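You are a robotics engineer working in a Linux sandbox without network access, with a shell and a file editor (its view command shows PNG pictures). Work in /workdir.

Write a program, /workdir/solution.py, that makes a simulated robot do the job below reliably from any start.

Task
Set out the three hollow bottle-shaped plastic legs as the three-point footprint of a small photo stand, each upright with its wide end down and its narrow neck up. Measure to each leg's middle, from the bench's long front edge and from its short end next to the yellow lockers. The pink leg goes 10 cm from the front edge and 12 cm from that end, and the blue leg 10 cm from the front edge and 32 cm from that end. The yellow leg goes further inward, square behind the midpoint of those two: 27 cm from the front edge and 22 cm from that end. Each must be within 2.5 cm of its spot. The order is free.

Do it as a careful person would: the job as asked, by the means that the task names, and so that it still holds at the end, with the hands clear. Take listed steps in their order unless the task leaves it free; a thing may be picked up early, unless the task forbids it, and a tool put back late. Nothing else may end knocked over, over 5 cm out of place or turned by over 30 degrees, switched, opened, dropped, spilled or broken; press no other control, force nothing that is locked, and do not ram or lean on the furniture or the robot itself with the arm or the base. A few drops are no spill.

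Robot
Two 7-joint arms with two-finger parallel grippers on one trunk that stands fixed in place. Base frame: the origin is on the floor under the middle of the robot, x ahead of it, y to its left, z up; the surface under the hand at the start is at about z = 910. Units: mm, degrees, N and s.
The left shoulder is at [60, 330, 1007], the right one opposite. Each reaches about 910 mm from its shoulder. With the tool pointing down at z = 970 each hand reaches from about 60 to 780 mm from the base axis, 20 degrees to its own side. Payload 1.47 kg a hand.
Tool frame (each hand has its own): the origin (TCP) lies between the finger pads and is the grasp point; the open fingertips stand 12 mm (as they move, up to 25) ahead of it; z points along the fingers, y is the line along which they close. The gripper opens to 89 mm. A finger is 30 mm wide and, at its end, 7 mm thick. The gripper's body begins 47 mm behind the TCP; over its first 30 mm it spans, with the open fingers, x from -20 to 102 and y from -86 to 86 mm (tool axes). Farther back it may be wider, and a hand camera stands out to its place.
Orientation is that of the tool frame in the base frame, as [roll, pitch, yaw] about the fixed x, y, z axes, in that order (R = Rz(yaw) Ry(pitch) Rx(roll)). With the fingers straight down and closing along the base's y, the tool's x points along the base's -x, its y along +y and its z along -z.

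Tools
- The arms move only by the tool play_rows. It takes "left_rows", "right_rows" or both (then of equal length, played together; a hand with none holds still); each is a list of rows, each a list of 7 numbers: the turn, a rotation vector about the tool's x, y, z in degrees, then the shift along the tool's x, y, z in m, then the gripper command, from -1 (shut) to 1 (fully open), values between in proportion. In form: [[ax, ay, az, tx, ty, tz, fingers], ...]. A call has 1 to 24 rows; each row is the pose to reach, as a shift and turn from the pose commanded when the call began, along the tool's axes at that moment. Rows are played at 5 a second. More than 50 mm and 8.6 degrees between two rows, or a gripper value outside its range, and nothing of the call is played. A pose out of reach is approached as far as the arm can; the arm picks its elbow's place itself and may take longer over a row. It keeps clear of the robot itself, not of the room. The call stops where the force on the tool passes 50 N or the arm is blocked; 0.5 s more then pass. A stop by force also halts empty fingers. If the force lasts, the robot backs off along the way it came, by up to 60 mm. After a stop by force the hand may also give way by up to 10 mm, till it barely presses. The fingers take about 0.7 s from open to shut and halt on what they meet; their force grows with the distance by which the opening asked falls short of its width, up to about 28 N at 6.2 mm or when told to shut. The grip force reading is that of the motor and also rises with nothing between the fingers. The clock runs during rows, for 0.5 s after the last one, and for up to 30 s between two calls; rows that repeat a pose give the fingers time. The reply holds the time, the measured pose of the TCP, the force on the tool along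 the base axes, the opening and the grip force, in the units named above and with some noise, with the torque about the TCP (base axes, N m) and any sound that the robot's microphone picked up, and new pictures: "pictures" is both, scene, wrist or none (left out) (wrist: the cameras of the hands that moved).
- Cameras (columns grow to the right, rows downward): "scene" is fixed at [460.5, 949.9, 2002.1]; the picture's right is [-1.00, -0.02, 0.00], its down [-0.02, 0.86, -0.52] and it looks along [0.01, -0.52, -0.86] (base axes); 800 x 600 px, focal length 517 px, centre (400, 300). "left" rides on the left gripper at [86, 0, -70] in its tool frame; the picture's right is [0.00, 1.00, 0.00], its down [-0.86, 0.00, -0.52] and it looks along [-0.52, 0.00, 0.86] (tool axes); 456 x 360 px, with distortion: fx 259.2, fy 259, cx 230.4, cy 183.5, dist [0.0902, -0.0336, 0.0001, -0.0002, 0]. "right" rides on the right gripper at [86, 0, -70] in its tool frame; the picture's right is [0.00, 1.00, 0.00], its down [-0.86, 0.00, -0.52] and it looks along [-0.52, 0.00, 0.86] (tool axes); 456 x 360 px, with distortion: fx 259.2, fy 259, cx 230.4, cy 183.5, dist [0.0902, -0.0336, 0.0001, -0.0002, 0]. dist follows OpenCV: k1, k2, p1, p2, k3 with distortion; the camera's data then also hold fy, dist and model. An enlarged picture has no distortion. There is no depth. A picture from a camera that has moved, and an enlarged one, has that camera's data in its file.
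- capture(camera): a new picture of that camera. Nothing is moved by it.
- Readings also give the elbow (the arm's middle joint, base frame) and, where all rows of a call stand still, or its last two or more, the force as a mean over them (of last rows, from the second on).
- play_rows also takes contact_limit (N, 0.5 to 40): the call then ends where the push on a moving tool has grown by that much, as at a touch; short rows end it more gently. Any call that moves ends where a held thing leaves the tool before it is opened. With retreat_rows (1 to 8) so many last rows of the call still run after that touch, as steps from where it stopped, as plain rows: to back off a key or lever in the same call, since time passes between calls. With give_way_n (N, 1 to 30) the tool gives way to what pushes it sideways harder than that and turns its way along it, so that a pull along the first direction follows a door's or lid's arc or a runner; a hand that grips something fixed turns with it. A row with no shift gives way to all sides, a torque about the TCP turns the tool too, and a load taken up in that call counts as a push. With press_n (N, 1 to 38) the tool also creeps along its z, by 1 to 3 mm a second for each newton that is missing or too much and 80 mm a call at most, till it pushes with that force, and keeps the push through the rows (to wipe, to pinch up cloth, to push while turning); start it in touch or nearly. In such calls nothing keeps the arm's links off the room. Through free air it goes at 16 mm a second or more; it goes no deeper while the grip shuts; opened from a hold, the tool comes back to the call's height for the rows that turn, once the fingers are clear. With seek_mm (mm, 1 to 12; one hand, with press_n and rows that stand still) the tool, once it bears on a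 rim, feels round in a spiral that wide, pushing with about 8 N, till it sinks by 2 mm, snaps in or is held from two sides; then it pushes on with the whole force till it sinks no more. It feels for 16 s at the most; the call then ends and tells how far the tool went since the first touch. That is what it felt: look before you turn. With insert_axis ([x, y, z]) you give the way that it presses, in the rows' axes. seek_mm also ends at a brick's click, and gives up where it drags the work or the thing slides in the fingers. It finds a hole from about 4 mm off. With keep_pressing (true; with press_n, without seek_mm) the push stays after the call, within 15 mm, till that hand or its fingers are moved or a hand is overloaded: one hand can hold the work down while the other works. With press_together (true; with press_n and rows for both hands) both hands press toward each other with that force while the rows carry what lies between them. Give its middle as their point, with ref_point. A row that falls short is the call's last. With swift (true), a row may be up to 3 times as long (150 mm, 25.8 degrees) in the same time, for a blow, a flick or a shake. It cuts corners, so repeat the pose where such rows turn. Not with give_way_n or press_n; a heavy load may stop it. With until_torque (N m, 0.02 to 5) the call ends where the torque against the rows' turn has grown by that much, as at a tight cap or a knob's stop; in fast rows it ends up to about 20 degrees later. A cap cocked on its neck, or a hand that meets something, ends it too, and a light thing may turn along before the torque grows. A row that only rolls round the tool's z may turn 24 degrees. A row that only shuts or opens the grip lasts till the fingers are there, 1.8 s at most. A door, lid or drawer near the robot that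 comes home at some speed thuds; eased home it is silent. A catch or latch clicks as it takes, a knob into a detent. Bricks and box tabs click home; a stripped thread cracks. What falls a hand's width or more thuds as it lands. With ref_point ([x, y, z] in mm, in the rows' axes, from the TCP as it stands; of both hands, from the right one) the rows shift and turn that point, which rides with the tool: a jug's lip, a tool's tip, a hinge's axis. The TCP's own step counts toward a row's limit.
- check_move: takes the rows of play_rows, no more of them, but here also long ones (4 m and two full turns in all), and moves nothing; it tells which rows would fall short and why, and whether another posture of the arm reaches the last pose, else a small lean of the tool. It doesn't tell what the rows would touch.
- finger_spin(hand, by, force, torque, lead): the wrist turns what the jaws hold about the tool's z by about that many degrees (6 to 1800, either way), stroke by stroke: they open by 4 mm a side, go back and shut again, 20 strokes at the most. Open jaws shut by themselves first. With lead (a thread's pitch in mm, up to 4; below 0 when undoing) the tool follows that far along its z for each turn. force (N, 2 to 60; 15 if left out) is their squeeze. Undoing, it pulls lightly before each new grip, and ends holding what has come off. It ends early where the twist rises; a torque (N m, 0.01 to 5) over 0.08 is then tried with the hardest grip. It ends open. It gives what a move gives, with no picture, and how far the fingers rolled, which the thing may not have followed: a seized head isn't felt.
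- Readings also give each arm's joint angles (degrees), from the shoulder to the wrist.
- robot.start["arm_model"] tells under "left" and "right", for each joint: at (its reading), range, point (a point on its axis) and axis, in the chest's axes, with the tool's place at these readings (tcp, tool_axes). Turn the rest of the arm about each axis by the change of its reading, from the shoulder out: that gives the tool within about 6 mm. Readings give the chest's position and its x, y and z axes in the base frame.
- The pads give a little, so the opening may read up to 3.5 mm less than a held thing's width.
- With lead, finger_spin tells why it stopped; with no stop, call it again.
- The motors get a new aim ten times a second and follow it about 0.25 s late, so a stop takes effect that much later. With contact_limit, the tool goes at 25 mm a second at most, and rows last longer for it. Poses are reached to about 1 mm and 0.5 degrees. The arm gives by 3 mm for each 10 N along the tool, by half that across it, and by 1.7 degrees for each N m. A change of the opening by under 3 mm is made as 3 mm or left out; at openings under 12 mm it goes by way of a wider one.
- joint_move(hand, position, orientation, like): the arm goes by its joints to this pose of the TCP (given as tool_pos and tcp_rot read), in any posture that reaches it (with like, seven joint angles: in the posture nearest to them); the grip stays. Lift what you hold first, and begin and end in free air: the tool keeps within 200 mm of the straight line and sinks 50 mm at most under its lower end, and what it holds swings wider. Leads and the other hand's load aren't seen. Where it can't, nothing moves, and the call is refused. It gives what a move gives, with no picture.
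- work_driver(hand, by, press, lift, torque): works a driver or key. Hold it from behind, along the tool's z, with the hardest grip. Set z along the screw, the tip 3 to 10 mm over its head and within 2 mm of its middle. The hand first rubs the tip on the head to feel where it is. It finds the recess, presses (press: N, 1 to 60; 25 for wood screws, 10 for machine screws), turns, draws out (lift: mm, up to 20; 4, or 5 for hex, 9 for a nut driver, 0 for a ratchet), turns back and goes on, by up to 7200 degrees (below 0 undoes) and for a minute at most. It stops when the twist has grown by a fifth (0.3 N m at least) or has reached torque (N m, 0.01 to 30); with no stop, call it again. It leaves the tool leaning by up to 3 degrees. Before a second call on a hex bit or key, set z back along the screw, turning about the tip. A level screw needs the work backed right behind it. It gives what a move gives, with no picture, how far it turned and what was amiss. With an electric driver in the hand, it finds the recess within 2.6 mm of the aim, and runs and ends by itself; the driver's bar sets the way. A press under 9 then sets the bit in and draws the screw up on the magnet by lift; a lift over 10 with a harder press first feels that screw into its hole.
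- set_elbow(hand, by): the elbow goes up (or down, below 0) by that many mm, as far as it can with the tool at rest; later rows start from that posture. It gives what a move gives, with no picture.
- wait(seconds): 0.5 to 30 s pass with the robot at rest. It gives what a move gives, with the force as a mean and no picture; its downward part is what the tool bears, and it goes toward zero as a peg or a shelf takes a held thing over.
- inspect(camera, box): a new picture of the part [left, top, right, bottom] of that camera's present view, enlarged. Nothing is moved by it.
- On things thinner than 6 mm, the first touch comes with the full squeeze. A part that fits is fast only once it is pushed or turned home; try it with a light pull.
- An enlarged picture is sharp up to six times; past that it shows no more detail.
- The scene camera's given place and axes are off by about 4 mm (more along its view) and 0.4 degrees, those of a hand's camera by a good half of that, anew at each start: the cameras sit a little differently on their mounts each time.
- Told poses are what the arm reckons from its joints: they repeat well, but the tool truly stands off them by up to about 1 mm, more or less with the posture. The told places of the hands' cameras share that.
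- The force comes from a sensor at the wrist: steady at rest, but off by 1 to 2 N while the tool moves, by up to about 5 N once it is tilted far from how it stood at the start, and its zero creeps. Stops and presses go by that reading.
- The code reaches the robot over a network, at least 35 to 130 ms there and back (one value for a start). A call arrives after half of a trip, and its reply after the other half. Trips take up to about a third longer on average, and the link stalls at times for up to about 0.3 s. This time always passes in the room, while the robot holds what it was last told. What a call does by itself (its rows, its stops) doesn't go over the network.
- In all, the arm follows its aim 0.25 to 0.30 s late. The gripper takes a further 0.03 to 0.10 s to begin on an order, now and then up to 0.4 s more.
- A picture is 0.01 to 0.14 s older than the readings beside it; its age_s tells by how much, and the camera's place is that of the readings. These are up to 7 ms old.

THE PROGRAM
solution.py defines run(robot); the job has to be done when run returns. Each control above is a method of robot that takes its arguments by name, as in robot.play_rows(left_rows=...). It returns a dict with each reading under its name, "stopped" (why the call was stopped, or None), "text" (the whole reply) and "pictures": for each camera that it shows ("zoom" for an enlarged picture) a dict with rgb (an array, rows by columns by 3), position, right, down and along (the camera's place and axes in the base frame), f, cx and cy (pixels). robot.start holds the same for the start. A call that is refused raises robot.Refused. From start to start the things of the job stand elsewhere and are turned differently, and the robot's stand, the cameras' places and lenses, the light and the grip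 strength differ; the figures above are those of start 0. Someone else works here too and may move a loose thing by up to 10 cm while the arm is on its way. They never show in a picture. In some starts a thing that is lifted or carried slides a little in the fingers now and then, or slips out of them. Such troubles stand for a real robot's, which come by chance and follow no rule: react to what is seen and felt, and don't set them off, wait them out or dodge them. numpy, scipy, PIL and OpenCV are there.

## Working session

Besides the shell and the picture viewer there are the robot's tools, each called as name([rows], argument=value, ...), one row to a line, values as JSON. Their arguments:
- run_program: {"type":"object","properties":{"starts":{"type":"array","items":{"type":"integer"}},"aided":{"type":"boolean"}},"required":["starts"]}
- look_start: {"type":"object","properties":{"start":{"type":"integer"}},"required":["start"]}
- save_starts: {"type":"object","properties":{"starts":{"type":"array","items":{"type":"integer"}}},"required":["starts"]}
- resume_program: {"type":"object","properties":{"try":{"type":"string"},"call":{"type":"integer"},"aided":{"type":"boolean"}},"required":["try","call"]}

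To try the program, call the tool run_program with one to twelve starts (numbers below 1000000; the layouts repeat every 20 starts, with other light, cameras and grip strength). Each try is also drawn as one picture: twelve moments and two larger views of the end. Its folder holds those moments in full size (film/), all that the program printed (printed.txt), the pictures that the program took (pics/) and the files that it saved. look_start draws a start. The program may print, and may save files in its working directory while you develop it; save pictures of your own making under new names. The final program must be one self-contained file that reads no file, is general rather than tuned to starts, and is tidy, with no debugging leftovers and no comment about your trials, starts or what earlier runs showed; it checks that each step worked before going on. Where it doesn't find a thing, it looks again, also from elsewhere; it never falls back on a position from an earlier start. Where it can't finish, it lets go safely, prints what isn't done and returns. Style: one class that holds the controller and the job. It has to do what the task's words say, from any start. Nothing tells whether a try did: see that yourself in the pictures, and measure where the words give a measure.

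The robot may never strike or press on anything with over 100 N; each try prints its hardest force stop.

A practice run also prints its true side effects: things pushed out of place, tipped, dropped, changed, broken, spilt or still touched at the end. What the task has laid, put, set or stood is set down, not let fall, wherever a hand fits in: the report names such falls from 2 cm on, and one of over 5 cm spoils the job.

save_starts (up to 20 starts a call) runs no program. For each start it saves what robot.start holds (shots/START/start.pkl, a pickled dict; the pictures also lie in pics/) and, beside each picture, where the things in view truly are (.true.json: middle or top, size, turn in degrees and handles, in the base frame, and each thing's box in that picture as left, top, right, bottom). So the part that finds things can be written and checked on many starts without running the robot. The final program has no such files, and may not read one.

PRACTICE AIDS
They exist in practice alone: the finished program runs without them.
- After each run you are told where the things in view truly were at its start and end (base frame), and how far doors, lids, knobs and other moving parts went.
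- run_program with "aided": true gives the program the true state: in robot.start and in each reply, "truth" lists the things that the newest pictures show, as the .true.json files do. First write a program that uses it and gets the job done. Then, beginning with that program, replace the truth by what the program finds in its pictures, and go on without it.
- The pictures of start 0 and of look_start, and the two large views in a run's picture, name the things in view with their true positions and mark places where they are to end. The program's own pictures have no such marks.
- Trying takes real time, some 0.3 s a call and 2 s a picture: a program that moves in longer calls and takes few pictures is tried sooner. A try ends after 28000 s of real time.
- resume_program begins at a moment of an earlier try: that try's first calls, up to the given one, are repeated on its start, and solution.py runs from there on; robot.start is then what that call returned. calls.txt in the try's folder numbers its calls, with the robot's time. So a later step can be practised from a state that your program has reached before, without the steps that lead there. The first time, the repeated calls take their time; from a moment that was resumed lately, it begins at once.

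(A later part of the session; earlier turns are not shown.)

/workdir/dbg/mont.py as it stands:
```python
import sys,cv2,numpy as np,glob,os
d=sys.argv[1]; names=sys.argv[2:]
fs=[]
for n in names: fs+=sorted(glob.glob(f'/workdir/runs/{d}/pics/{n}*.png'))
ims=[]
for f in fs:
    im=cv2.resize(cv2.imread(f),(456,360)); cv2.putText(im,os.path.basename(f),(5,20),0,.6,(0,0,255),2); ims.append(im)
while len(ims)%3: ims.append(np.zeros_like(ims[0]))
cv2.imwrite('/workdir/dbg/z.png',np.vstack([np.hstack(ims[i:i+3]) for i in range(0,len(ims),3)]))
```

```bash
cd /workdir && cut -c1-200 runs/006_start1/notes.txt; echo; cut -c1-200 runs/006_start3/notes.txt
```

```text
[1] take_rest_posture ('left',) [-19.2 -49.1  -9.1 133.7  29.8  67.5 -56.7] (0.0s)
[2] take_rest_posture ('right',) [-19.2 -48.9  -8.9 133.5  29.7  67.4 -56.6] (0.0s)
[4] fit_corner ([330.3, -300.8], 0.25) (0.0s)
[6] fit_corner ([330.3, -300.0], 0.25) (0.0s)
[10] look ('left', 'right', 'scene') pink [608.0, 17.0] el90 e13 blue [486.4, 128.5] el90 e10 yellow [630.9, -253.6] el90 e10 (0.7s)
[11] plan blue left pick [486, 129, 971, -30, 0] release [429, 20, 971, -30, 0] approach 5 carry 5 (0.1s)
[13] look ('left',) pink? [608.0, 17.0] el90 e13 blue [485.9, 127.7] el90 e6 yellow? [630.9, -253.6] el90 e10 (0.2s)
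[14] plan blue left pick [486, 128, 971, -30, 0] release [429, 20, 971, -30, 0] approach 5 carry 5 (0.1s)
[16] feel_down None None (0.0s)
[18] set_jaws ('left', 0.0) -> 31.9 (0.0s)
[22] recover ('blue',) (0.0s)
[26] look ('left', 'right', 'scene') pink [608.0, 17.1] el90 e13 blue [456.4, 60.1] el90 e11 yellow [630.8, -253.7] el90 e10 (0.7s)
[27] plan blue left pick [456, 60, 971, -30, 0] release [429, 20, 971, -30, 0] approach 5 carry 5 (0.1s)
[29] look ('left',) pink? [608.0, 17.1] el90 e13 blue [456.0, 58.5] el90 e6 yellow? [630.8, -253.7] el90 e10 (0.1s)
[30] plan blue left pick [456, 59, 971, -30, 0] release [429, 20, 971, -30, 0] approach 5 carry 5 (0.1s)
[32] feel_down None None (0.0s)
[34] set_jaws ('left', 0.0) -> 31.5 (0.0s)
[38] look ('left', 'scene') pink [608.0, 17.1] el90 e13 blue? [456.0, 58.5] el90 e6 yellow [630.8, -253.7] el90 e10 (0.4s)
[39] feel_down 8.109744164815993 stopped in row 17 (left hand): the force on the tool changed by as much as was asked; the commanded pose now lies on the row's line, as far along as the tool got (0.0s
[40] set_jaws ('left', np.float64(64.0)) -> 63.6 (0.0s)
[42] look ('left',) pink? [608.0, 17.1] el90 e13 yellow? [630.8, -253.7] el90 e10 blue [429.6, 19.3] el90 e6 (0.1s)
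[46] look ('left', 'right', 'scene') pink [607.8, 17.6] el90 e13 yellow [630.7, -253.9] el90 e10 blue [429.6, 19.3] el90 e6 (0.7s)
[47] plan pink right pick [605, 16, 971, 30, 15] release [427, -182, 971, 30, 15] approach 5 carry 5 (0.1s)
[49] look ('right',) pink [607.6, 14.3] el90 e6 yellow? [630.7, -253.9] el90 e10 blue [429.6, 19.3] el90 e6 (0.2s)
[50] plan pink right pick [604, 13, 971, 30, 15] release [427, -182, 971, 30, 15] approach 5 carry 5 (0.1s)
[52] feel_down None None (0.0s)
[54] set_jaws ('right', 0.0) -> 31.9 (0.0s)
[58] look ('right', 'scene') pink? [607.6, 14.3] el90 e6 yellow [630.7, -253.9] el90 e10 blue [429.6, 19.3] el90 e6 (0.4s)
[59] feel_down 8.43709618567459 stopped in row 16 (right hand): the force on the tool changed by as much as was asked; the commanded pose now lies on the row's line, as far along as the tool got (0.0s
[60] set_jaws ('right', np.float64(64.0)) -> 63.6 (0.0s)
[62] look ('right',) yellow? [630.7, -253.9] el90 e10 blue? [429.6, 19.3] el90 e6 pink [430.6, -180.1] el90 e6 (0.2s)
[66] look ('left', 'right', 'scene') yellow [631.1, -253.8] el90 e10 blue [429.6, 19.3] el90 e6 pink [430.6, -180.1] el90 e6 (0.7s)
[67] plan yellow right pick [631, -254, 971, 15, 0] release [599, -79, 971, 15, 0] approach 5 carry 5 (0.1s)
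[69] look ('right',) yellow [631.1, -254.7] el90 e6 blue? [429.6, 19.3] el90 e6 pink? [430.6, -180.1] el90 e6 (0.2s)
[70] plan yellow right pick [631, -255, 971, 15, 0] release [599, -79, 971, 15, 0] approach 5 carry 5 (0.1s)
[72] feel_down None None (0.0s)
[74] set_jaws ('right', 0.0) -> 31.5 (0.0s)
[78] look ('right', 'scene') yellow? [631.1, -254.7] el90 e6 blue [429.6, 19.3] el90 e6 pink [430.6, -180.1] el90 e6 (0.5s)
[79] feel_down 8.409744164815947 stopped in row 16 (right hand): the force on the tool changed by as much as was asked; the commanded pose now lies on the row's line, as far along as the tool got (0.0
[80] set_jaws ('right', np.float64(64.0)) -> 63.6 (0.0s)
[82] look ('right',) blue? [429.6, 19.3] el90 e6 pink [430.6, -180.1] el90 e6 yellow [600.0, -79.0] el90 e6 (0.2s)
[87] look ('right', 'left', 'scene') pink [430.9, -180.0] el90 e8 blue [428.0, 19.3] el90 e8 yellow [599.9, -78.6] el90 e7 (0.7s)

[1] take_rest_posture ('left',) [-19.4 -49.2  -8.8 133.7  29.7  67.4 -56.6] (0.0s)
[2] take_rest_posture ('right',) [-19.5 -48.8  -8.8 133.6  30.1  67.6 -56.9] (0.0s)
[4] fit_corner ([333.5, -299.8], 0.0) (0.0s)
[6] fit_corner ([332.1, -300.2], -0.25) (0.0s)
[10] look ('left', 'right', 'scene') pink [577.9, -43.3] el90 e12 blue [572.6, 413.5] el90 e8 yellow [490.4, 119.0] el90 e10 (0.7s)
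[11] plan pink right pick [578, -43, 971, 30, 0] release [433, -180, 971, 30, 0] approach 5 carry 5 (0.1s)
[13] look ('right',) pink [576.6, -45.3] el90 e6 blue? [572.6, 413.5] el90 e8 yellow? [490.4, 119.0] el90 e10 (0.2s)
[14] plan pink right pick [577, -45, 971, 30, 0] release [433, -180, 971, 30, 0] approach 5 carry 5 (0.1s)
[16] feel_down None None (0.0s)
[18] set_jaws ('right', 0.0) -> 31.7 (0.0s)
[22] look ('right', 'scene') pink? [576.6, -45.3] el90 e6 blue [572.6, 413.5] el90 e8 yellow [490.4, 119.0] el90 e10 (0.4s)
[23] feel_down 8.109744164815993 stopped in row 16 (right hand): the force on the tool changed by as much as was asked; the commanded pose now lies on the row's line, as far along as the tool got (0.0
[24] set_jaws ('right', np.float64(64.0)) -> 63.7 (0.0s)
[26] look ('right',) blue? [572.6, 413.5] el90 e8 yellow? [490.4, 119.0] el90 e10 pink [432.9, -180.2] el90 e6 (0.1s)
[30] look ('left', 'right', 'scene') blue [572.7, 413.6] el90 e8 yellow [490.5, 119.3] el90 e10 pink [432.9, -180.2] el90 e6 (0.7s)
[31] plan yellow right pick [488, 117, 971, 45, 15] release [600, -82, 971, 30, 15] approach 5 carry 5 (0.1s)
[33] look ('right',) blue? [572.7, 413.6] el90 e8 yellow [492.3, 118.9] el90 e6 pink? [432.9, -180.2] el90 e6 (0.1s)
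[34] plan yellow right pick [490, 116, 971, 45, 15] release [600, -82, 971, 30, 15] approach 5 carry 5 (0.1s)
[36] feel_down None None (0.0s)
[39] recover ('yellow',) (0.0s)
[43] look ('left', 'right', 'scene') blue [572.8, 413.7] el90 e8 yellow [488.1, 187.3] el90 e9 pink [432.9, -180.2] el90 e6 (0.7s)
[44] plan yellow right pick [486, 185, 971, 45, 15] release [600, -82, 971, 30, 15] approach 5 carry 5 (0.2s)
[46] look ('right',) blue? [572.8, 413.7] el90 e8 yellow [490.5, 186.5] el90 e6 pink? [432.9, -180.2] el90 e6 (0.1s)
[47] plan yellow right pick [488, 184, 971, 45, 15] release [600, -82, 971, 30, 15] approach 5 carry 5 (0.1s)
[49] feel_down None None (0.0s)
[51] set_jaws ('right', 0.0) -> 31.7 (0.0s)
[55] look ('right', 'scene') blue [572.8, 413.7] el90 e8 yellow? [490.5, 186.5] el90 e6 pink [432.9, -180.2] el90 e6 (0.4s)
[56] feel_down 11.537096185674613 stopped in row 15 (right hand): the force on the tool changed by as much as was asked; the commanded pose now lies on the row's line, as far along as the tool got (0.
[57] set_jaws ('right', np.float64(64.0)) -> 63.7 (0.0s)
[59] look ('right',) blue? [572.8, 413.7] el90 e8 pink? [432.9, -180.2] el90 e6 yellow [602.8, -81.3] el90 e6 (0.2s)
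[63] look ('left', 'right', 'scene') blue [572.7, 413.7] el90 e8 pink [432.9, -180.2] el90 e6 yellow [602.8, -81.3] el90 e6 (0.6s)
[64] plan blue left pick [568, 409, 971, 45, 30] release [429, 25, 971, -45, 30] approach 5 carry 5 (0.1s)
[66] look ('left',) blue [570.2, 411.9] el90 e6 pink? [432.9, -180.2] el90 e6 yellow? [602.8, -81.3] el90 e6 (0.1s)
[67] plan blue left pick [565, 407, 971, 45, 30] release [429, 25, 971, -45, 30] approach 5 carry 5 (0.1s)
[69] feel_down None None (0.0s)
[71] set_jaws ('left', 0.0) -> 32.0 (0.0s)
[75] look ('left', 'scene') blue? [570.2, 411.9] el90 e6 pink [432.9, -180.2] el90 e6 yellow [602.8, -81.3] el90 e6 (0.4s)
[76] feel_down 7.350474744587132 stopped in row 16 (left hand): the force on the tool changed by as much as was asked; the commanded pose now lies on the row's line, as far along as the tool got (0.0s
[77] set_jaws ('left', 64.0) -> 63.7 (0.0s)
[79] look ('left',) pink [432.9, -180.2] el90 e6 yellow? [602.8, -81.3] el90 e6 blue [435.3, 20.9] el90 e6 (0.2s)
[84] look ('right', 'left', 'scene') pink [432.4, -182.5] el90 e8 blue [436.8, 20.0] el90 e8 yellow [603.8, -82.5] el90 e7 (0.7s)
```

run_program(starts=[5,6,7,8,9,10,11,12])

```text
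start 5: the program ran to its end; ended at 92 s after 72 calls; force stops 0; side effects: none; picture: runs/007_start5/film.png
truly, at the start (base frame, mm): pink pipe reducer middle [709.0, -26.0, 935.0], turned 50.0 degrees; packing bench top top [680.0, 300.0, 910.0], turned 90.0 degrees; blue pipe reducer middle [531.0, 290.0, 935.0], turned -132.0 degrees; yellow pipe reducer middle [664.0, -255.0, 935.0], turned -41.0 degrees
truly, at the end (base frame, mm): pink pipe reducer middle [481.0, -182.0, 935.0], turned 35.0 degrees; packing bench top top [680.0, 300.0, 910.0], turned 90.0 degrees; blue pipe reducer middle [483.0, 17.0, 935.0], turned -162.0 degrees; yellow pipe reducer middle [650.0, -83.0, 935.0], turned -44.0 degrees; marker pen middle [500.0, 550.0, 919.0], turned 90.0 degrees
truly, parts that move: kit cabinet axle bearing drawer slides from 0 (shut) to 156 (open) mm: 0 at the start, 0 to 0 on the way, 0 at the end; kit cabinet reducer drawer slides from 0 (shut) to 156 (open) mm: 0 at the start, 0 to 0 on the way, 0 at the end; kit cabinet cap drawer slides from 0 (shut) to 156 (open) mm: 0 at the start, 0 to 0 on the way, 0 at the end; kit cabinet house drawer slides from 0 (shut) to 156 (open) mm: 0 at the start, 0 to 0 on the way, 0 at the end; kit cabinet tyre drawer slides from 0 (shut) to 156 (open) mm: 0 at the start, 0 to 0 on the way, 0 at the end
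Done: the pink leg stands 101 mm from the front edge and 118 mm from the end.
Done: the blue leg stands 102 mm from the front edge and 317 mm from the end.
Done: the yellow leg stands 270 mm from the front edge and 217 mm from the end.

start 6: the program ran to its end; ended at 214 s after 244 calls; force stops 0; side effects: none; picture: runs/007_start6/film.png
truly, at the start (base frame, mm): pink pipe reducer middle [578.0, -216.0, 935.0], turned 17.0 degrees; packing bench top top [580.0, 250.0, 910.0], turned 90.0 degrees; blue pipe reducer middle [401.0, 238.0, 935.0], turned -147.0 degrees; yellow pipe reducer middle [456.0, -181.0, 935.0], turned -165.0 degrees; tape dispenser middle [700.0, 180.0, 946.0], turned -110.0 degrees
truly, at the end (base frame, mm): pink pipe reducer middle [578.0, -216.0, 935.0], turned 17.0 degrees; packing bench top top [580.0, 250.0, 910.0], turned 90.0 degrees; blue pipe reducer middle [378.0, 128.0, 935.0], turned -162.0 degrees; yellow pipe reducer middle [546.0, 26.0, 935.0], turned -151.0 degrees; marker pen middle [400.0, 500.0, 919.0], turned 90.0 degrees; kit cabinet rook drawer middle [737.0, 414.0, 1171.0], slid to 0.0 (shut 0.0, open 156.0); dispatch box middle [710.0, 550.0, 1276.0], turned 90.0 degrees; white pipe reducer middle [733.0, 386.0, 1100.0], turned 101.0 degrees; kit cabinet reducer drawer middle [737.0, 414.0, 1093.0], slid to 0.0 (shut 0.0, open 156.0); teal project box middle [714.0, 532.0, 1088.0], turned 82.0 degrees; kit cabinet pawn drawer middle [737.0, 550.0, 1171.0], slid to 0.0 (shut 0.0, open 156.0); kit cabinet box drawer middle [737.0, 550.0, 1093.0], slid to 0.0 (shut 0.0, open 156.0); kit cabinet axle bearing drawer middle [737.0, 414.0, 1015.0], slid to 0.0 (shut 0.0, open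 156.0); kit cabinet house drawer middle [737.0, 550.0, 1015.0], slid to 0.0 (shut 0.0, open 156.0); packing list middle [450.0, 700.0, 910.0], its own corners [[561.0, 635.0, 910.0], [548.0, 783.0, 910.0], [339.0, 765.0, 911.0], [352.0, 617.0, 911.0]], 100% lying open; kit cabinet cap drawer middle [737.0, 414.0, 937.0], slid to 0.0 (shut 0.0, open 156.0)
truly, parts that move: kit cabinet rook drawer slides from 0 (shut) to 156 (open) mm: 0 at the start, 0 to 0 on the way, 0 at the end; kit cabinet reducer drawer slides from 0 (shut) to 156 (open) mm: 0 at the start, 0 to 0 on the way, 0 at the end; kit cabinet axle bearing drawer slides from 0 (shut) to 156 (open) mm: 0 at the start, 0 to 0 on the way, 0 at the end; kit cabinet cap drawer slides from 0 (shut) to 156 (open) mm: 0 at the start, 0 to 0 on the way, 0 at the end; kit cabinet box drawer slides from 0 (shut) to 156 (open) mm: 0 at the start, 0 to 0 on the way, 0 at the end; kit cabinet house drawer slides from 0 (shut) to 156 (open) mm: 0 at the start, 0 to 0 on the way, 0 at the end; kit cabinet pawn drawer slides from 0 (shut) to 156 (open) mm: 0 at the start, 0 to 0 on the way, 0 at the end; kit cabinet gear kit drawer slides from 0 (shut) to 156 (open) mm: 0 at the start, 0 to 0 on the way, 0 at the end
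Not done: the pink leg was not found.
Done: the blue leg stands 101 mm from the front edge and 323 mm from the end.
Done: the yellow leg stands 270 mm from the front edge and 220 mm from the end.

start 7: the program ran to its end; ended at 86 s after 71 calls; force stops 0; side effects: none; picture: runs/007_start7/film.png
truly, at the start (base frame, mm): pink pipe reducer middle [536.0, -88.0, 935.0], turned -79.0 degrees; packing bench top top [630.0, 300.0, 910.0], turned 90.0 degrees; blue pipe reducer middle [531.0, 193.0, 935.0], turned 179.0 degrees; yellow pipe reducer middle [629.0, -221.0, 935.0], turned -51.0 degrees
truly, at the end (base frame, mm): pink pipe reducer middle [430.0, -177.0, 935.0], turned -63.0 degrees; packing bench top top [630.0, 300.0, 910.0], turned 90.0 degrees; blue pipe reducer middle [426.0, 23.0, 935.0], turned 164.0 degrees; yellow pipe reducer middle [599.0, -76.0, 935.0], turned -50.0 degrees; marker pen middle [450.0, 550.0, 919.0], turned 90.0 degrees; kit cabinet rook drawer middle [787.0, 464.0, 1171.0], slid to 0.0 (shut 0.0, open 156.0); kit cabinet reducer drawer middle [787.0, 464.0, 1093.0], slid to 0.0 (shut 0.0, open 156.0); dispatch box middle [760.0, 600.0, 1276.0], turned 90.0 degrees; kit cabinet axle bearing drawer middle [787.0, 464.0, 1015.0], slid to 0.0 (shut 0.0, open 156.0)
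truly, parts that move: kit cabinet rook drawer slides from 0 (shut) to 156 (open) mm: 0 at the start, 0 to 0 on the way, 0 at the end; kit cabinet reducer drawer slides from 0 (shut) to 156 (open) mm: 0 at the start, 0 to 0 on the way, 0 at the end; kit cabinet axle bearing drawer slides from 0 (shut) to 156 (open) mm: 0 at the start, 0 to 0 on the way, 0 at the end; second left locker bank door turns from 0 (shut) to 105 (open) degrees: 0 at the start, 0 to 0 on the way, 0 at the end; kit cabinet cap drawer slides from 0 (shut) to 156 (open) mm: 0 at the start, 0 to 0 on the way, 0 at the end
Done: the pink leg stands 100 mm from the front edge and 122 mm from the end.
Done: the blue leg stands 95 mm from the front edge and 323 mm from the end.
Done: the yellow leg stands 270 mm from the front edge and 223 mm from the end.

start 8: the program ran to its end; ended at 87 s after 71 calls; force stops 0; side effects: none; picture: runs/007_start8/film.png
truly, at the start (base frame, mm): pink pipe reducer middle [538.0, -102.0, 935.0], turned -138.0 degrees; packing bench top top [630.0, 250.0, 910.0], turned 90.0 degrees; blue pipe reducer middle [506.0, 135.0, 935.0], turned 53.0 degrees; yellow pipe reducer middle [597.0, -240.0, 935.0], turned -140.0 degrees; tape dispenser middle [750.0, 180.0, 946.0], turned -110.0 degrees
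truly, at the end (base frame, mm): pink pipe reducer middle [430.0, -230.0, 935.0], turned -153.0 degrees; packing bench top top [630.0, 250.0, 910.0], turned 90.0 degrees; blue pipe reducer middle [431.0, -32.0, 935.0], turned 37.0 degrees; yellow pipe reducer middle [599.0, -130.0, 935.0], turned -140.0 degrees; marker pen middle [450.0, 500.0, 919.0], turned 90.0 degrees; kit cabinet rook drawer middle [787.0, 414.0, 1171.0], slid to 0.0 (shut 0.0, open 156.0); green model house middle [725.0, 526.0, 1022.0], turned 97.0 degrees; dispatch box middle [760.0, 550.0, 1276.0], turned 90.0 degrees; kit cabinet reducer drawer middle [787.0, 414.0, 1093.0], slid to 0.0 (shut 0.0, open 156.0); kit cabinet pawn drawer middle [787.0, 550.0, 1171.0], slid to 0.0 (shut 0.0, open 156.0); packing list middle [500.0, 700.0, 910.0], its own corners [[611.0, 636.0, 910.0], [598.0, 783.0, 910.0], [389.0, 765.0, 911.0], [402.0, 617.0, 911.0]], 100% lying open; kit cabinet box drawer middle [787.0, 550.0, 1093.0], slid to 0.0 (shut 0.0, open 156.0); kit cabinet axle bearing drawer middle [787.0, 414.0, 1015.0], slid to 0.0 (shut 0.0, open 156.0)
truly, parts that move: kit cabinet rook drawer slides from 0 (shut) to 156 (open) mm: 0 at the start, 0 to 0 on the way, 0 at the end; kit cabinet reducer drawer slides from 0 (shut) to 156 (open) mm: 0 at the start, 0 to 0 on the way, 0 at the end; kit cabinet pawn drawer slides from 0 (shut) to 156 (open) mm: 0 at the start, 0 to 0 on the way, 0 at the end; kit cabinet box drawer slides from 0 (shut) to 156 (open) mm: 0 at the start, 0 to 0 on the way, 0 at the end; kit cabinet axle bearing drawer slides from 0 (shut) to 156 (open) mm: 0 at the start, 0 to 0 on the way, 0 at the end; kit cabinet cap drawer slides from 0 (shut) to 156 (open) mm: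 0 at the start, 0 to 0 on the way, 0 at the end
Done: the pink leg stands 100 mm from the front edge and 119 mm from the end.
Done: the blue leg stands 101 mm from the front edge and 317 mm from the end.
Done: the yellow leg stands 269 mm from the front edge and 218 mm from the end.

start 9: the program ran to its end; ended at 232 s after 242 calls; force stops 0; side effects: reducer tipped; picture: runs/007_start9/film.png
truly, at the start (base frame, mm): pink pipe reducer middle [628.0, 148.0, 935.0], turned -107.0 degrees; packing bench top top [630.0, 300.0, 910.0], turned 90.0 degrees; blue pipe reducer middle [420.0, 222.0, 935.0], turned 83.0 degrees; yellow pipe reducer middle [536.0, -183.0, 935.0], turned -132.0 degrees; marker pen middle [450.0, 550.0, 919.0], turned 90.0 degrees; packing list middle [500.0, 750.0, 910.0], its own corners [[611.0, 686.0, 910.0], [598.0, 833.0, 910.0], [389.0, 815.0, 911.0], [402.0, 667.0, 911.0]], 100% lying open; dispatch box middle [760.0, 600.0, 1276.0], turned 90.0 degrees; kit cabinet box drawer middle [787.0, 600.0, 1093.0], slid to 0.0 (shut 0.0, open 156.0); kit cabinet rook drawer middle [787.0, 464.0, 1171.0], slid to 0.0 (shut 0.0, open 156.0)
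truly, at the end (base frame, mm): pink pipe reducer middle [427.0, -181.0, 935.0], turned -137.0 degrees; packing bench top top [630.0, 300.0, 910.0], turned 90.0 degrees; yellow pipe reducer middle [599.0, -79.0, 935.0], turned -132.0 degrees; marker pen middle [450.0, 550.0, 919.0], turned 90.0 degrees; kit cabinet rook drawer middle [787.0, 464.0, 1171.0], slid to 0.0 (shut 0.0, open 156.0); white pipe reducer middle [783.0, 437.0, 1100.0], turned 101.0 degrees; kit cabinet reducer drawer middle [787.0, 464.0, 1093.0], slid to 0.0 (shut 0.0, open 156.0); second left locker bank door middle [508.0, -801.0, 1141.0], turned to 0.0 degrees (shut 0.0, open 105.0); dispatch box middle [760.0, 600.0, 1276.0], turned 90.0 degrees; teal project box middle [764.0, 583.0, 1088.0], turned 82.0 degrees; kit cabinet axle bearing drawer middle [787.0, 464.0, 1015.0], slid to 0.0 (shut 0.0, open 156.0)
truly, parts that move: kit cabinet box drawer slides from 0 (shut) to 156 (open) mm: 0 at the start, 0 to 0 on the way, 0 at the end; kit cabinet rook drawer slides from 0 (shut) to 156 (open) mm: 0 at the start, 0 to 0 on the way, 0 at the end; kit cabinet reducer drawer slides from 0 (shut) to 156 (open) mm: 0 at the start, 0 to 0 on the way, 0 at the end; kit cabinet axle bearing drawer slides from 0 (shut) to 156 (open) mm: 0 at the start, 0 to 0 on the way, 0 at the end; second left locker bank door turns from 0 (shut) to 105 (open) degrees: 0 at the start, 0 to 0 on the way, 0 at the end; kit cabinet cap drawer slides from 0 (shut) to 156 (open) mm: 0 at the start, 0 to 0 on the way, 0 at the end
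Setback: the blue leg slipped out of the fingers.
Setback: the blue leg is no longer in sight.
Done: the pink leg stands 100 mm from the front edge and 120 mm from the end.
Not done: the blue leg was not found.
Done: the yellow leg stands 271 mm from the front edge and 221 mm from the end.

start 10: the program ran to its end; ended at 87 s after 71 calls; force stops 0; side effects: none; picture: runs/007_start10/film.png
truly, at the start (base frame, mm): pink pipe reducer middle [618.0, 38.0, 935.0], turned -67.0 degrees; packing bench top top [580.0, 300.0, 910.0], turned 90.0 degrees; blue pipe reducer middle [576.0, 324.0, 935.0], turned 34.0 degrees; yellow pipe reducer middle [517.0, 22.0, 935.0], turned -81.0 degrees; tape dispenser middle [700.0, 230.0, 946.0], turned -110.0 degrees
truly, at the end (base frame, mm): pink pipe reducer middle [377.0, -180.0, 935.0], turned -70.0 degrees; packing bench top top [580.0, 300.0, 910.0], turned 90.0 degrees; blue pipe reducer middle [372.0, 20.0, 935.0], turned -10.0 degrees; yellow pipe reducer middle [546.0, -78.0, 935.0], turned -81.0 degrees; marker pen middle [400.0, 550.0, 919.0], turned 90.0 degrees; kit cabinet rook drawer middle [737.0, 464.0, 1171.0], slid to 0.0 (shut 0.0, open 156.0); kit cabinet reducer drawer middle [737.0, 464.0, 1093.0], slid to 0.0 (shut 0.0, open 156.0); dispatch box middle [710.0, 600.0, 1276.0], turned 90.0 degrees; kit cabinet axle bearing drawer middle [737.0, 464.0, 1015.0], slid to 0.0 (shut 0.0, open 156.0); kit cabinet cap drawer middle [737.0, 464.0, 937.0], slid to 0.0 (shut 0.0, open 156.0); kit cabinet house drawer middle [737.0, 600.0, 1015.0], slid to 0.0 (shut 0.0, open 156.0); tape dispenser middle [700.0, 230.0, 946.0], turned -110.0 degrees
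truly, parts that move: kit cabinet rook drawer slides from 0 (shut) to 156 (open) mm: 0 at the start, 0 to 0 on the way, 0 at the end; kit cabinet reducer drawer slides from 0 (shut) to 156 (open) mm: 0 at the start, 0 to 0 on the way, 0 at the end; kit cabinet axle bearing drawer slides from 0 (shut) to 156 (open) mm: 0 at the start, 0 to 0 on the way, 0 at the end; kit cabinet cap drawer slides from 0 (shut) to 156 (open) mm: 0 at the start, 0 to 0 on the way, 0 at the end; kit cabinet house drawer slides from 0 (shut) to 156 (open) mm: 0 at the start, 0 to 0 on the way, 0 at the end; kit cabinet box drawer slides from 0 (shut) to 156 (open) mm: 0 at the start, 0 to 0 on the way, 0 at the end; second left locker bank door turns from 0 (shut) to 105 (open) degrees: 0 at the start, 0 to 0 on the way, 0 at the end; kit cabinet tyre drawer slides from 0 (shut) to 156 (open) mm: 0 at the start, 0 to 0 on the way, 0 at the end
Done: the pink leg stands 99 mm from the front edge and 120 mm from the end.
Done: the blue leg stands 94 mm from the front edge and 321 mm from the end.
Done: the yellow leg stands 271 mm from the front edge and 222 mm from the end.

start 11: the program ran to its end; ended at 91 s after 71 calls; force stops 0; side effects: none; picture: runs/007_start11/film.png
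truly, at the start (base frame, mm): pink pipe reducer middle [608.0, -55.0, 935.0], turned 170.0 degrees; packing bench top top [630.0, 250.0, 910.0], turned 90.0 degrees; blue pipe reducer middle [438.0, 254.0, 935.0], turned -149.0 degrees; yellow pipe reducer middle [586.0, -318.0, 935.0], turned 174.0 degrees; tape dispenser middle [750.0, 180.0, 946.0], turned -110.0 degrees
truly, at the end (base frame, mm): pink pipe reducer middle [432.0, -233.0, 935.0], turned 155.0 degrees; packing bench top top [630.0, 250.0, 910.0], turned 90.0 degrees; blue pipe reducer middle [433.0, -35.0, 935.0], turned -179.0 degrees; yellow pipe reducer middle [601.0, -133.0, 935.0], turned -171.0 degrees; marker pen middle [450.0, 500.0, 919.0], turned 90.0 degrees; kit cabinet rook drawer middle [787.0, 414.0, 1171.0], slid to 0.0 (shut 0.0, open 156.0); green model house middle [725.0, 526.0, 1022.0], turned 97.0 degrees; dispatch box middle [760.0, 550.0, 1276.0], turned 90.0 degrees; kit cabinet reducer drawer middle [787.0, 414.0, 1093.0], slid to 0.0 (shut 0.0, open 156.0); packing list middle [500.0, 700.0, 910.0], its own corners [[611.0, 636.0, 910.0], [598.0, 783.0, 910.0], [389.0, 765.0, 911.0], [402.0, 617.0, 911.0]], 100% lying open; kit cabinet box drawer middle [787.0, 550.0, 1093.0], slid to 0.0 (shut 0.0, open 156.0); kit cabinet axle bearing drawer middle [787.0, 414.0, 1015.0], slid to 0.0 (shut 0.0, open 156.0)
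truly, parts that move: kit cabinet rook drawer slides from 0 (shut) to 156 (open) mm: 0 at the start, 0 to 0 on the way, 0 at the end; kit cabinet reducer drawer slides from 0 (shut) to 156 (open) mm: 0 at the start, 0 to 0 on the way, 0 at the end; kit cabinet box drawer slides from 0 (shut) to 156 (open) mm: 0 at the start, 0 to 0 on the way, 0 at the end; kit cabinet axle bearing drawer slides from 0 (shut) to 156 (open) mm: 0 at the start, 0 to 0 on the way, 0 at the end; kit cabinet cap drawer slides from 0 (shut) to 156 (open) mm: 0 at the start, 0 to 0 on the way, 0 at the end
Done: the pink leg stands 101 mm from the front edge and 116 mm from the end.
Done: the blue leg stands 102 mm from the front edge and 313 mm from the end.
Done: the yellow leg stands 269 mm from the front edge and 216 mm from the end.

start 12: the program ran to its end; ended at 94 s after 72 calls; force stops 0; side effects: none; picture: runs/007_start12/film.png
truly, at the start (base frame, mm): pink pipe reducer middle [795.0, 30.0, 935.0], turned -146.0 degrees; packing bench top top [680.0, 300.0, 910.0], turned 90.0 degrees; blue pipe reducer middle [690.0, 288.0, 935.0], turned -122.0 degrees; yellow pipe reducer middle [640.0, -15.0, 935.0], turned 143.0 degrees
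truly, at the end (base frame, mm): pink pipe reducer middle [480.0, -177.0, 935.0], turned -161.0 degrees; packing bench top top [680.0, 300.0, 910.0], turned 90.0 degrees; blue pipe reducer middle [481.0, 22.0, 935.0], turned -151.0 degrees; yellow pipe reducer middle [649.0, -75.0, 935.0], turned 143.0 degrees; marker pen middle [500.0, 550.0, 919.0], turned 90.0 degrees
truly, parts that move: kit cabinet axle bearing drawer slides from 0 (shut) to 156 (open) mm: 0 at the start, 0 to 0 on the way, 0 at the end; kit cabinet reducer drawer slides from 0 (shut) to 156 (open) mm: 0 at the start, 0 to 0 on the way, 0 at the end; kit cabinet cap drawer slides from 0 (shut) to 156 (open) mm: 0 at the start, 0 to 0 on the way, 0 at the end; kit cabinet house drawer slides from 0 (shut) to 156 (open) mm: 0 at the start, 0 to 0 on the way, 0 at the end; kit cabinet tyre drawer slides from 0 (shut) to 156 (open) mm: 0 at the start, 0 to 0 on the way, 0 at the end
Done: the pink leg stands 100 mm from the front edge and 122 mm from the end.
Done: the blue leg stands 101 mm from the front edge and 319 mm from the end.
Done: the yellow leg stands 269 mm from the front edge and 222 mm from the end.
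```

```bash
cd /workdir && cut -c1-170 runs/007_start6/notes.txt | head -14; echo; cut -c1-200 runs/007_start9/notes.txt | head -50; python dbg/mont.py 007_start6 005 007 009 01[0-5]_right
```

```text
[1] take_rest_posture ('left',) [-19.3 -49.   -8.8 133.6  29.6  67.5 -56.3] (0.0s)
[2] take_rest_posture ('right',) [-19.4 -48.9  -8.8 133.6  29.8  67.5 -56.7] (0.0s)
[4] fit_corner ([281.8, -348.1], 0.0) (0.0s)
[6] fit_corner ([278.7, -194.1], 0.0) (0.0s)
[8] fit_corner ([277.7, -190.8], -0.25) (0.0s)
[12] look ('left', 'right', 'scene') blue [401.9, 239.2] el90 e8 yellow [458.2, -180.5] el90 e9 (0.6s)
[15] look ('left', 'scene') blue [401.4, 241.0] el90 e8 yellow [458.2, -180.5] el90 e9 (0.5s)
[18] look ('left', 'scene') blue [401.4, 241.0] el90 e8 yellow [457.7, -181.1] el90 e10 (0.5s)
[21] look ('left', 'scene') blue [401.2, 241.2] el90 e8 yellow [457.7, -181.1] el90 e10 (0.5s)
[24] look ('left', 'scene') blue [399.2, 240.2] el90 e8 yellow [457.7, -181.1] el90 e10 (0.6s)
[28] look ('right', 'scene') blue [399.2, 240.2] el90 e8 yellow [458.8, -180.5] el90 e7 (0.4s)
[31] look ('right', 'scene') blue [399.2, 240.2] el90 e8 yellow [458.4, -180.1] el90 e8 (0.6s)
[34] look ('right', 'scene') blue [399.2, 240.2] el90 e8 yellow [457.9, -180.5] el90 e9 (0.5s)
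[37] look ('right', 'scene') blue [399.2, 240.2] el90 e8 yellow [457.9, -180.5] el90 e9 (0.5s)

[1] take_rest_posture ('left',) [-19.2 -49.1  -8.7 133.7  29.7  67.3 -56.6] (0.0s)
[2] take_rest_posture ('right',) [-19.5 -49.   -8.8 133.7  30.   67.4 -56.7] (0.0s)
[4] fit_corner ([326.3, -300.4], 0.0) (0.0s)
[6] fit_corner ([325.8, -301.2], 0.0) (0.0s)
[10] look ('left', 'right', 'scene') pink [625.6, 148.3] el90 e11 blue [418.8, 222.1] el90 e8 yellow [533.9, -184.3] el90 e10 (0.7s)
[11] plan yellow right pick [534, -184, 971, 15, 0] release [596, -81, 971, 15, 0] approach 5 carry 5 (0.1s)
[13] look ('right',) pink? [625.6, 148.3] el90 e11 blue? [418.8, 222.1] el90 e8 yellow [533.8, -183.8] el90 e6 (0.1s)
[14] plan yellow right pick [534, -184, 971, 15, 0] release [596, -81, 971, 15, 0] approach 5 carry 5 (0.1s)
[16] feel_down None None (0.0s)
[18] set_jaws ('right', 0.0) -> 32.0 (0.0s)
[22] look ('right', 'scene') pink [625.6, 148.3] el90 e11 blue? [418.8, 222.1] el90 e8 yellow? [533.8, -183.8] el90 e6 (0.3s)
[23] feel_down 8.209744164815902 stopped in row 17 (right hand): the force on the tool changed by as much as was asked; the commanded pose now lies on the row's line, as far along as the tool got (0.0
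[24] set_jaws ('right', 64.0) -> 64.1 (0.0s)
[26] look ('right',) pink? [625.6, 148.3] el90 e11 blue? [418.8, 222.1] el90 e8 yellow [596.8, -80.3] el90 e6 (0.1s)
[30] look ('left', 'right', 'scene') pink [625.6, 148.4] el90 e11 blue [418.8, 222.0] el90 e8 yellow [596.8, -80.3] el90 e6 (0.6s)
[31] plan blue left pick [419, 222, 971, 0, 0] release [426, 19, 971, -30, 0] approach 5 carry 5 (0.1s)
[33] look ('left',) pink? [625.6, 148.4] el90 e11 blue [418.7, 221.9] el90 e6 yellow? [596.8, -80.3] el90 e6 (0.2s)
[34] plan blue left pick [419, 222, 971, 0, 0] release [426, 19, 971, -30, 0] approach 5 carry 5 (0.1s)
[36] feel_down None None (0.0s)
[38] set_jaws ('left', 0.0) -> 31.7 (0.0s)
[42] recover ('blue',) (0.0s)
[46] look ('left', 'right', 'scene') pink [626.2, 147.4] el90 e11 blue? [418.7, 221.9] el90 e6 yellow [596.8, -80.3] el90 e6 (0.7s)
[47] plan blue left pick [419, 222, 971, -15, 0] release [426, 19, 971, -30, 0] approach 5 carry 5 (0.2s)
[49] look ('left',) pink? [626.2, 147.4] el90 e11 blue? [418.7, 221.9] el90 einf yellow? [596.8, -80.3] el90 e6 (0.1s)
[52] look ('scene', 'left', 'right') pink [626.2, 147.4] el90 e11 blue? [418.7, 221.9] el90 einf yellow [596.8, -80.3] el90 e6 (0.7s)
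[52] recover ('blue',) (0.0s)
[56] look ('left', 'right', 'scene') pink [625.8, 148.4] el90 e11 yellow [596.8, -80.3] el90 e6 (0.7s)
[59] look ('left', 'scene') pink [626.2, 147.3] el90 e8 yellow [596.8, -80.3] el90 e6 (0.5s)
[62] look ('left', 'scene') pink [627.0, 146.5] el90 e9 yellow [596.8, -80.3] el90 e6 (0.5s)
[65] look ('left', 'scene') pink [626.9, 147.3] el90 e10 yellow [596.8, -80.3] el90 e6 (0.5s)
[68] look ('left', 'scene') pink [627.5, 148.1] el90 e10 yellow [596.8, -80.3] el90 e6 (0.5s)
[72] look ('right', 'scene') pink [627.5, 148.1] el90 e10 yellow [596.8, -80.3] el90 e6 (0.5s)
[75] look ('right', 'scene') pink [625.6, 147.0] el90 e11 yellow [596.8, -80.3] el90 e6 (0.5s)
[78] look ('right', 'scene') pink [625.6, 147.0] el90 e11 yellow [596.8, -80.3] el90 e6 (0.5s)
[81] look ('right', 'scene') pink [625.6, 147.0] el90 e11 yellow [596.8, -80.3] el90 e6 (0.5s)
[83] plan pink left pick [626, 147, 971, -15, 0] release [426, -181, 971, -45, 0] approach 5 carry 5 (0.1s)
[85] look ('left',) pink [627.8, 149.2] el90 e6 yellow? [596.8, -80.3] el90 e6 (0.1s)
[86] plan pink left pick [628, 149, 971, -15, 0] release [426, -181, 971, -45, 0] approach 5 carry 5 (0.1s)
[88] feel_down None None (0.0s)
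[90] set_jaws ('left', 0.0) -> 32.0 (0.0s)
[94] look ('left', 'scene') pink? [627.8, 149.2] el90 e6 yellow [596.8, -80.3] el90 e6 (0.4s)
[95] feel_down 7.709744164815902 stopped in row 17 (left hand): the force on the tool changed by as much as was asked; the commanded pose now lies on the row's line, as far along as the tool got (0.0s
[96] set_jaws ('left', 64.0) -> 64.1 (0.0s)
[98] look ('left',) yellow? [596.8, -80.3] el90 e6 pink [426.2, -181.0] el90 e6 (0.1s)
[102] look ('left', 'right', 'scene') yellow [596.8, -80.3] el90 e6 pink [426.2, -181.0] el90 e6 (0.6s)
[105] look ('left', 'scene') yellow [596.8, -80.3] el90 e6 pink [426.2, -181.0] el90 e6 (0.5s)
[108] look ('left', 'scene') yellow [596.8, -80.3] el90 e6 pink [426.2, -181.0] el90 e6 (0.5s)
[111] look ('left', 'scene') yellow [596.8, -80.3] el90 e6 pink [426.2, -181.0] el90 e6 (0.4s)
[114] look ('left', 'scene') yellow [596.8, -80.3] el90 e6 pink [426.2, -181.0] el90 e6 (0.5s)
[116] take_rest_posture ('left',) [-19.6 -48.9  -8.6 133.4  29.8  67.7 -56.8] (0.0s)
```

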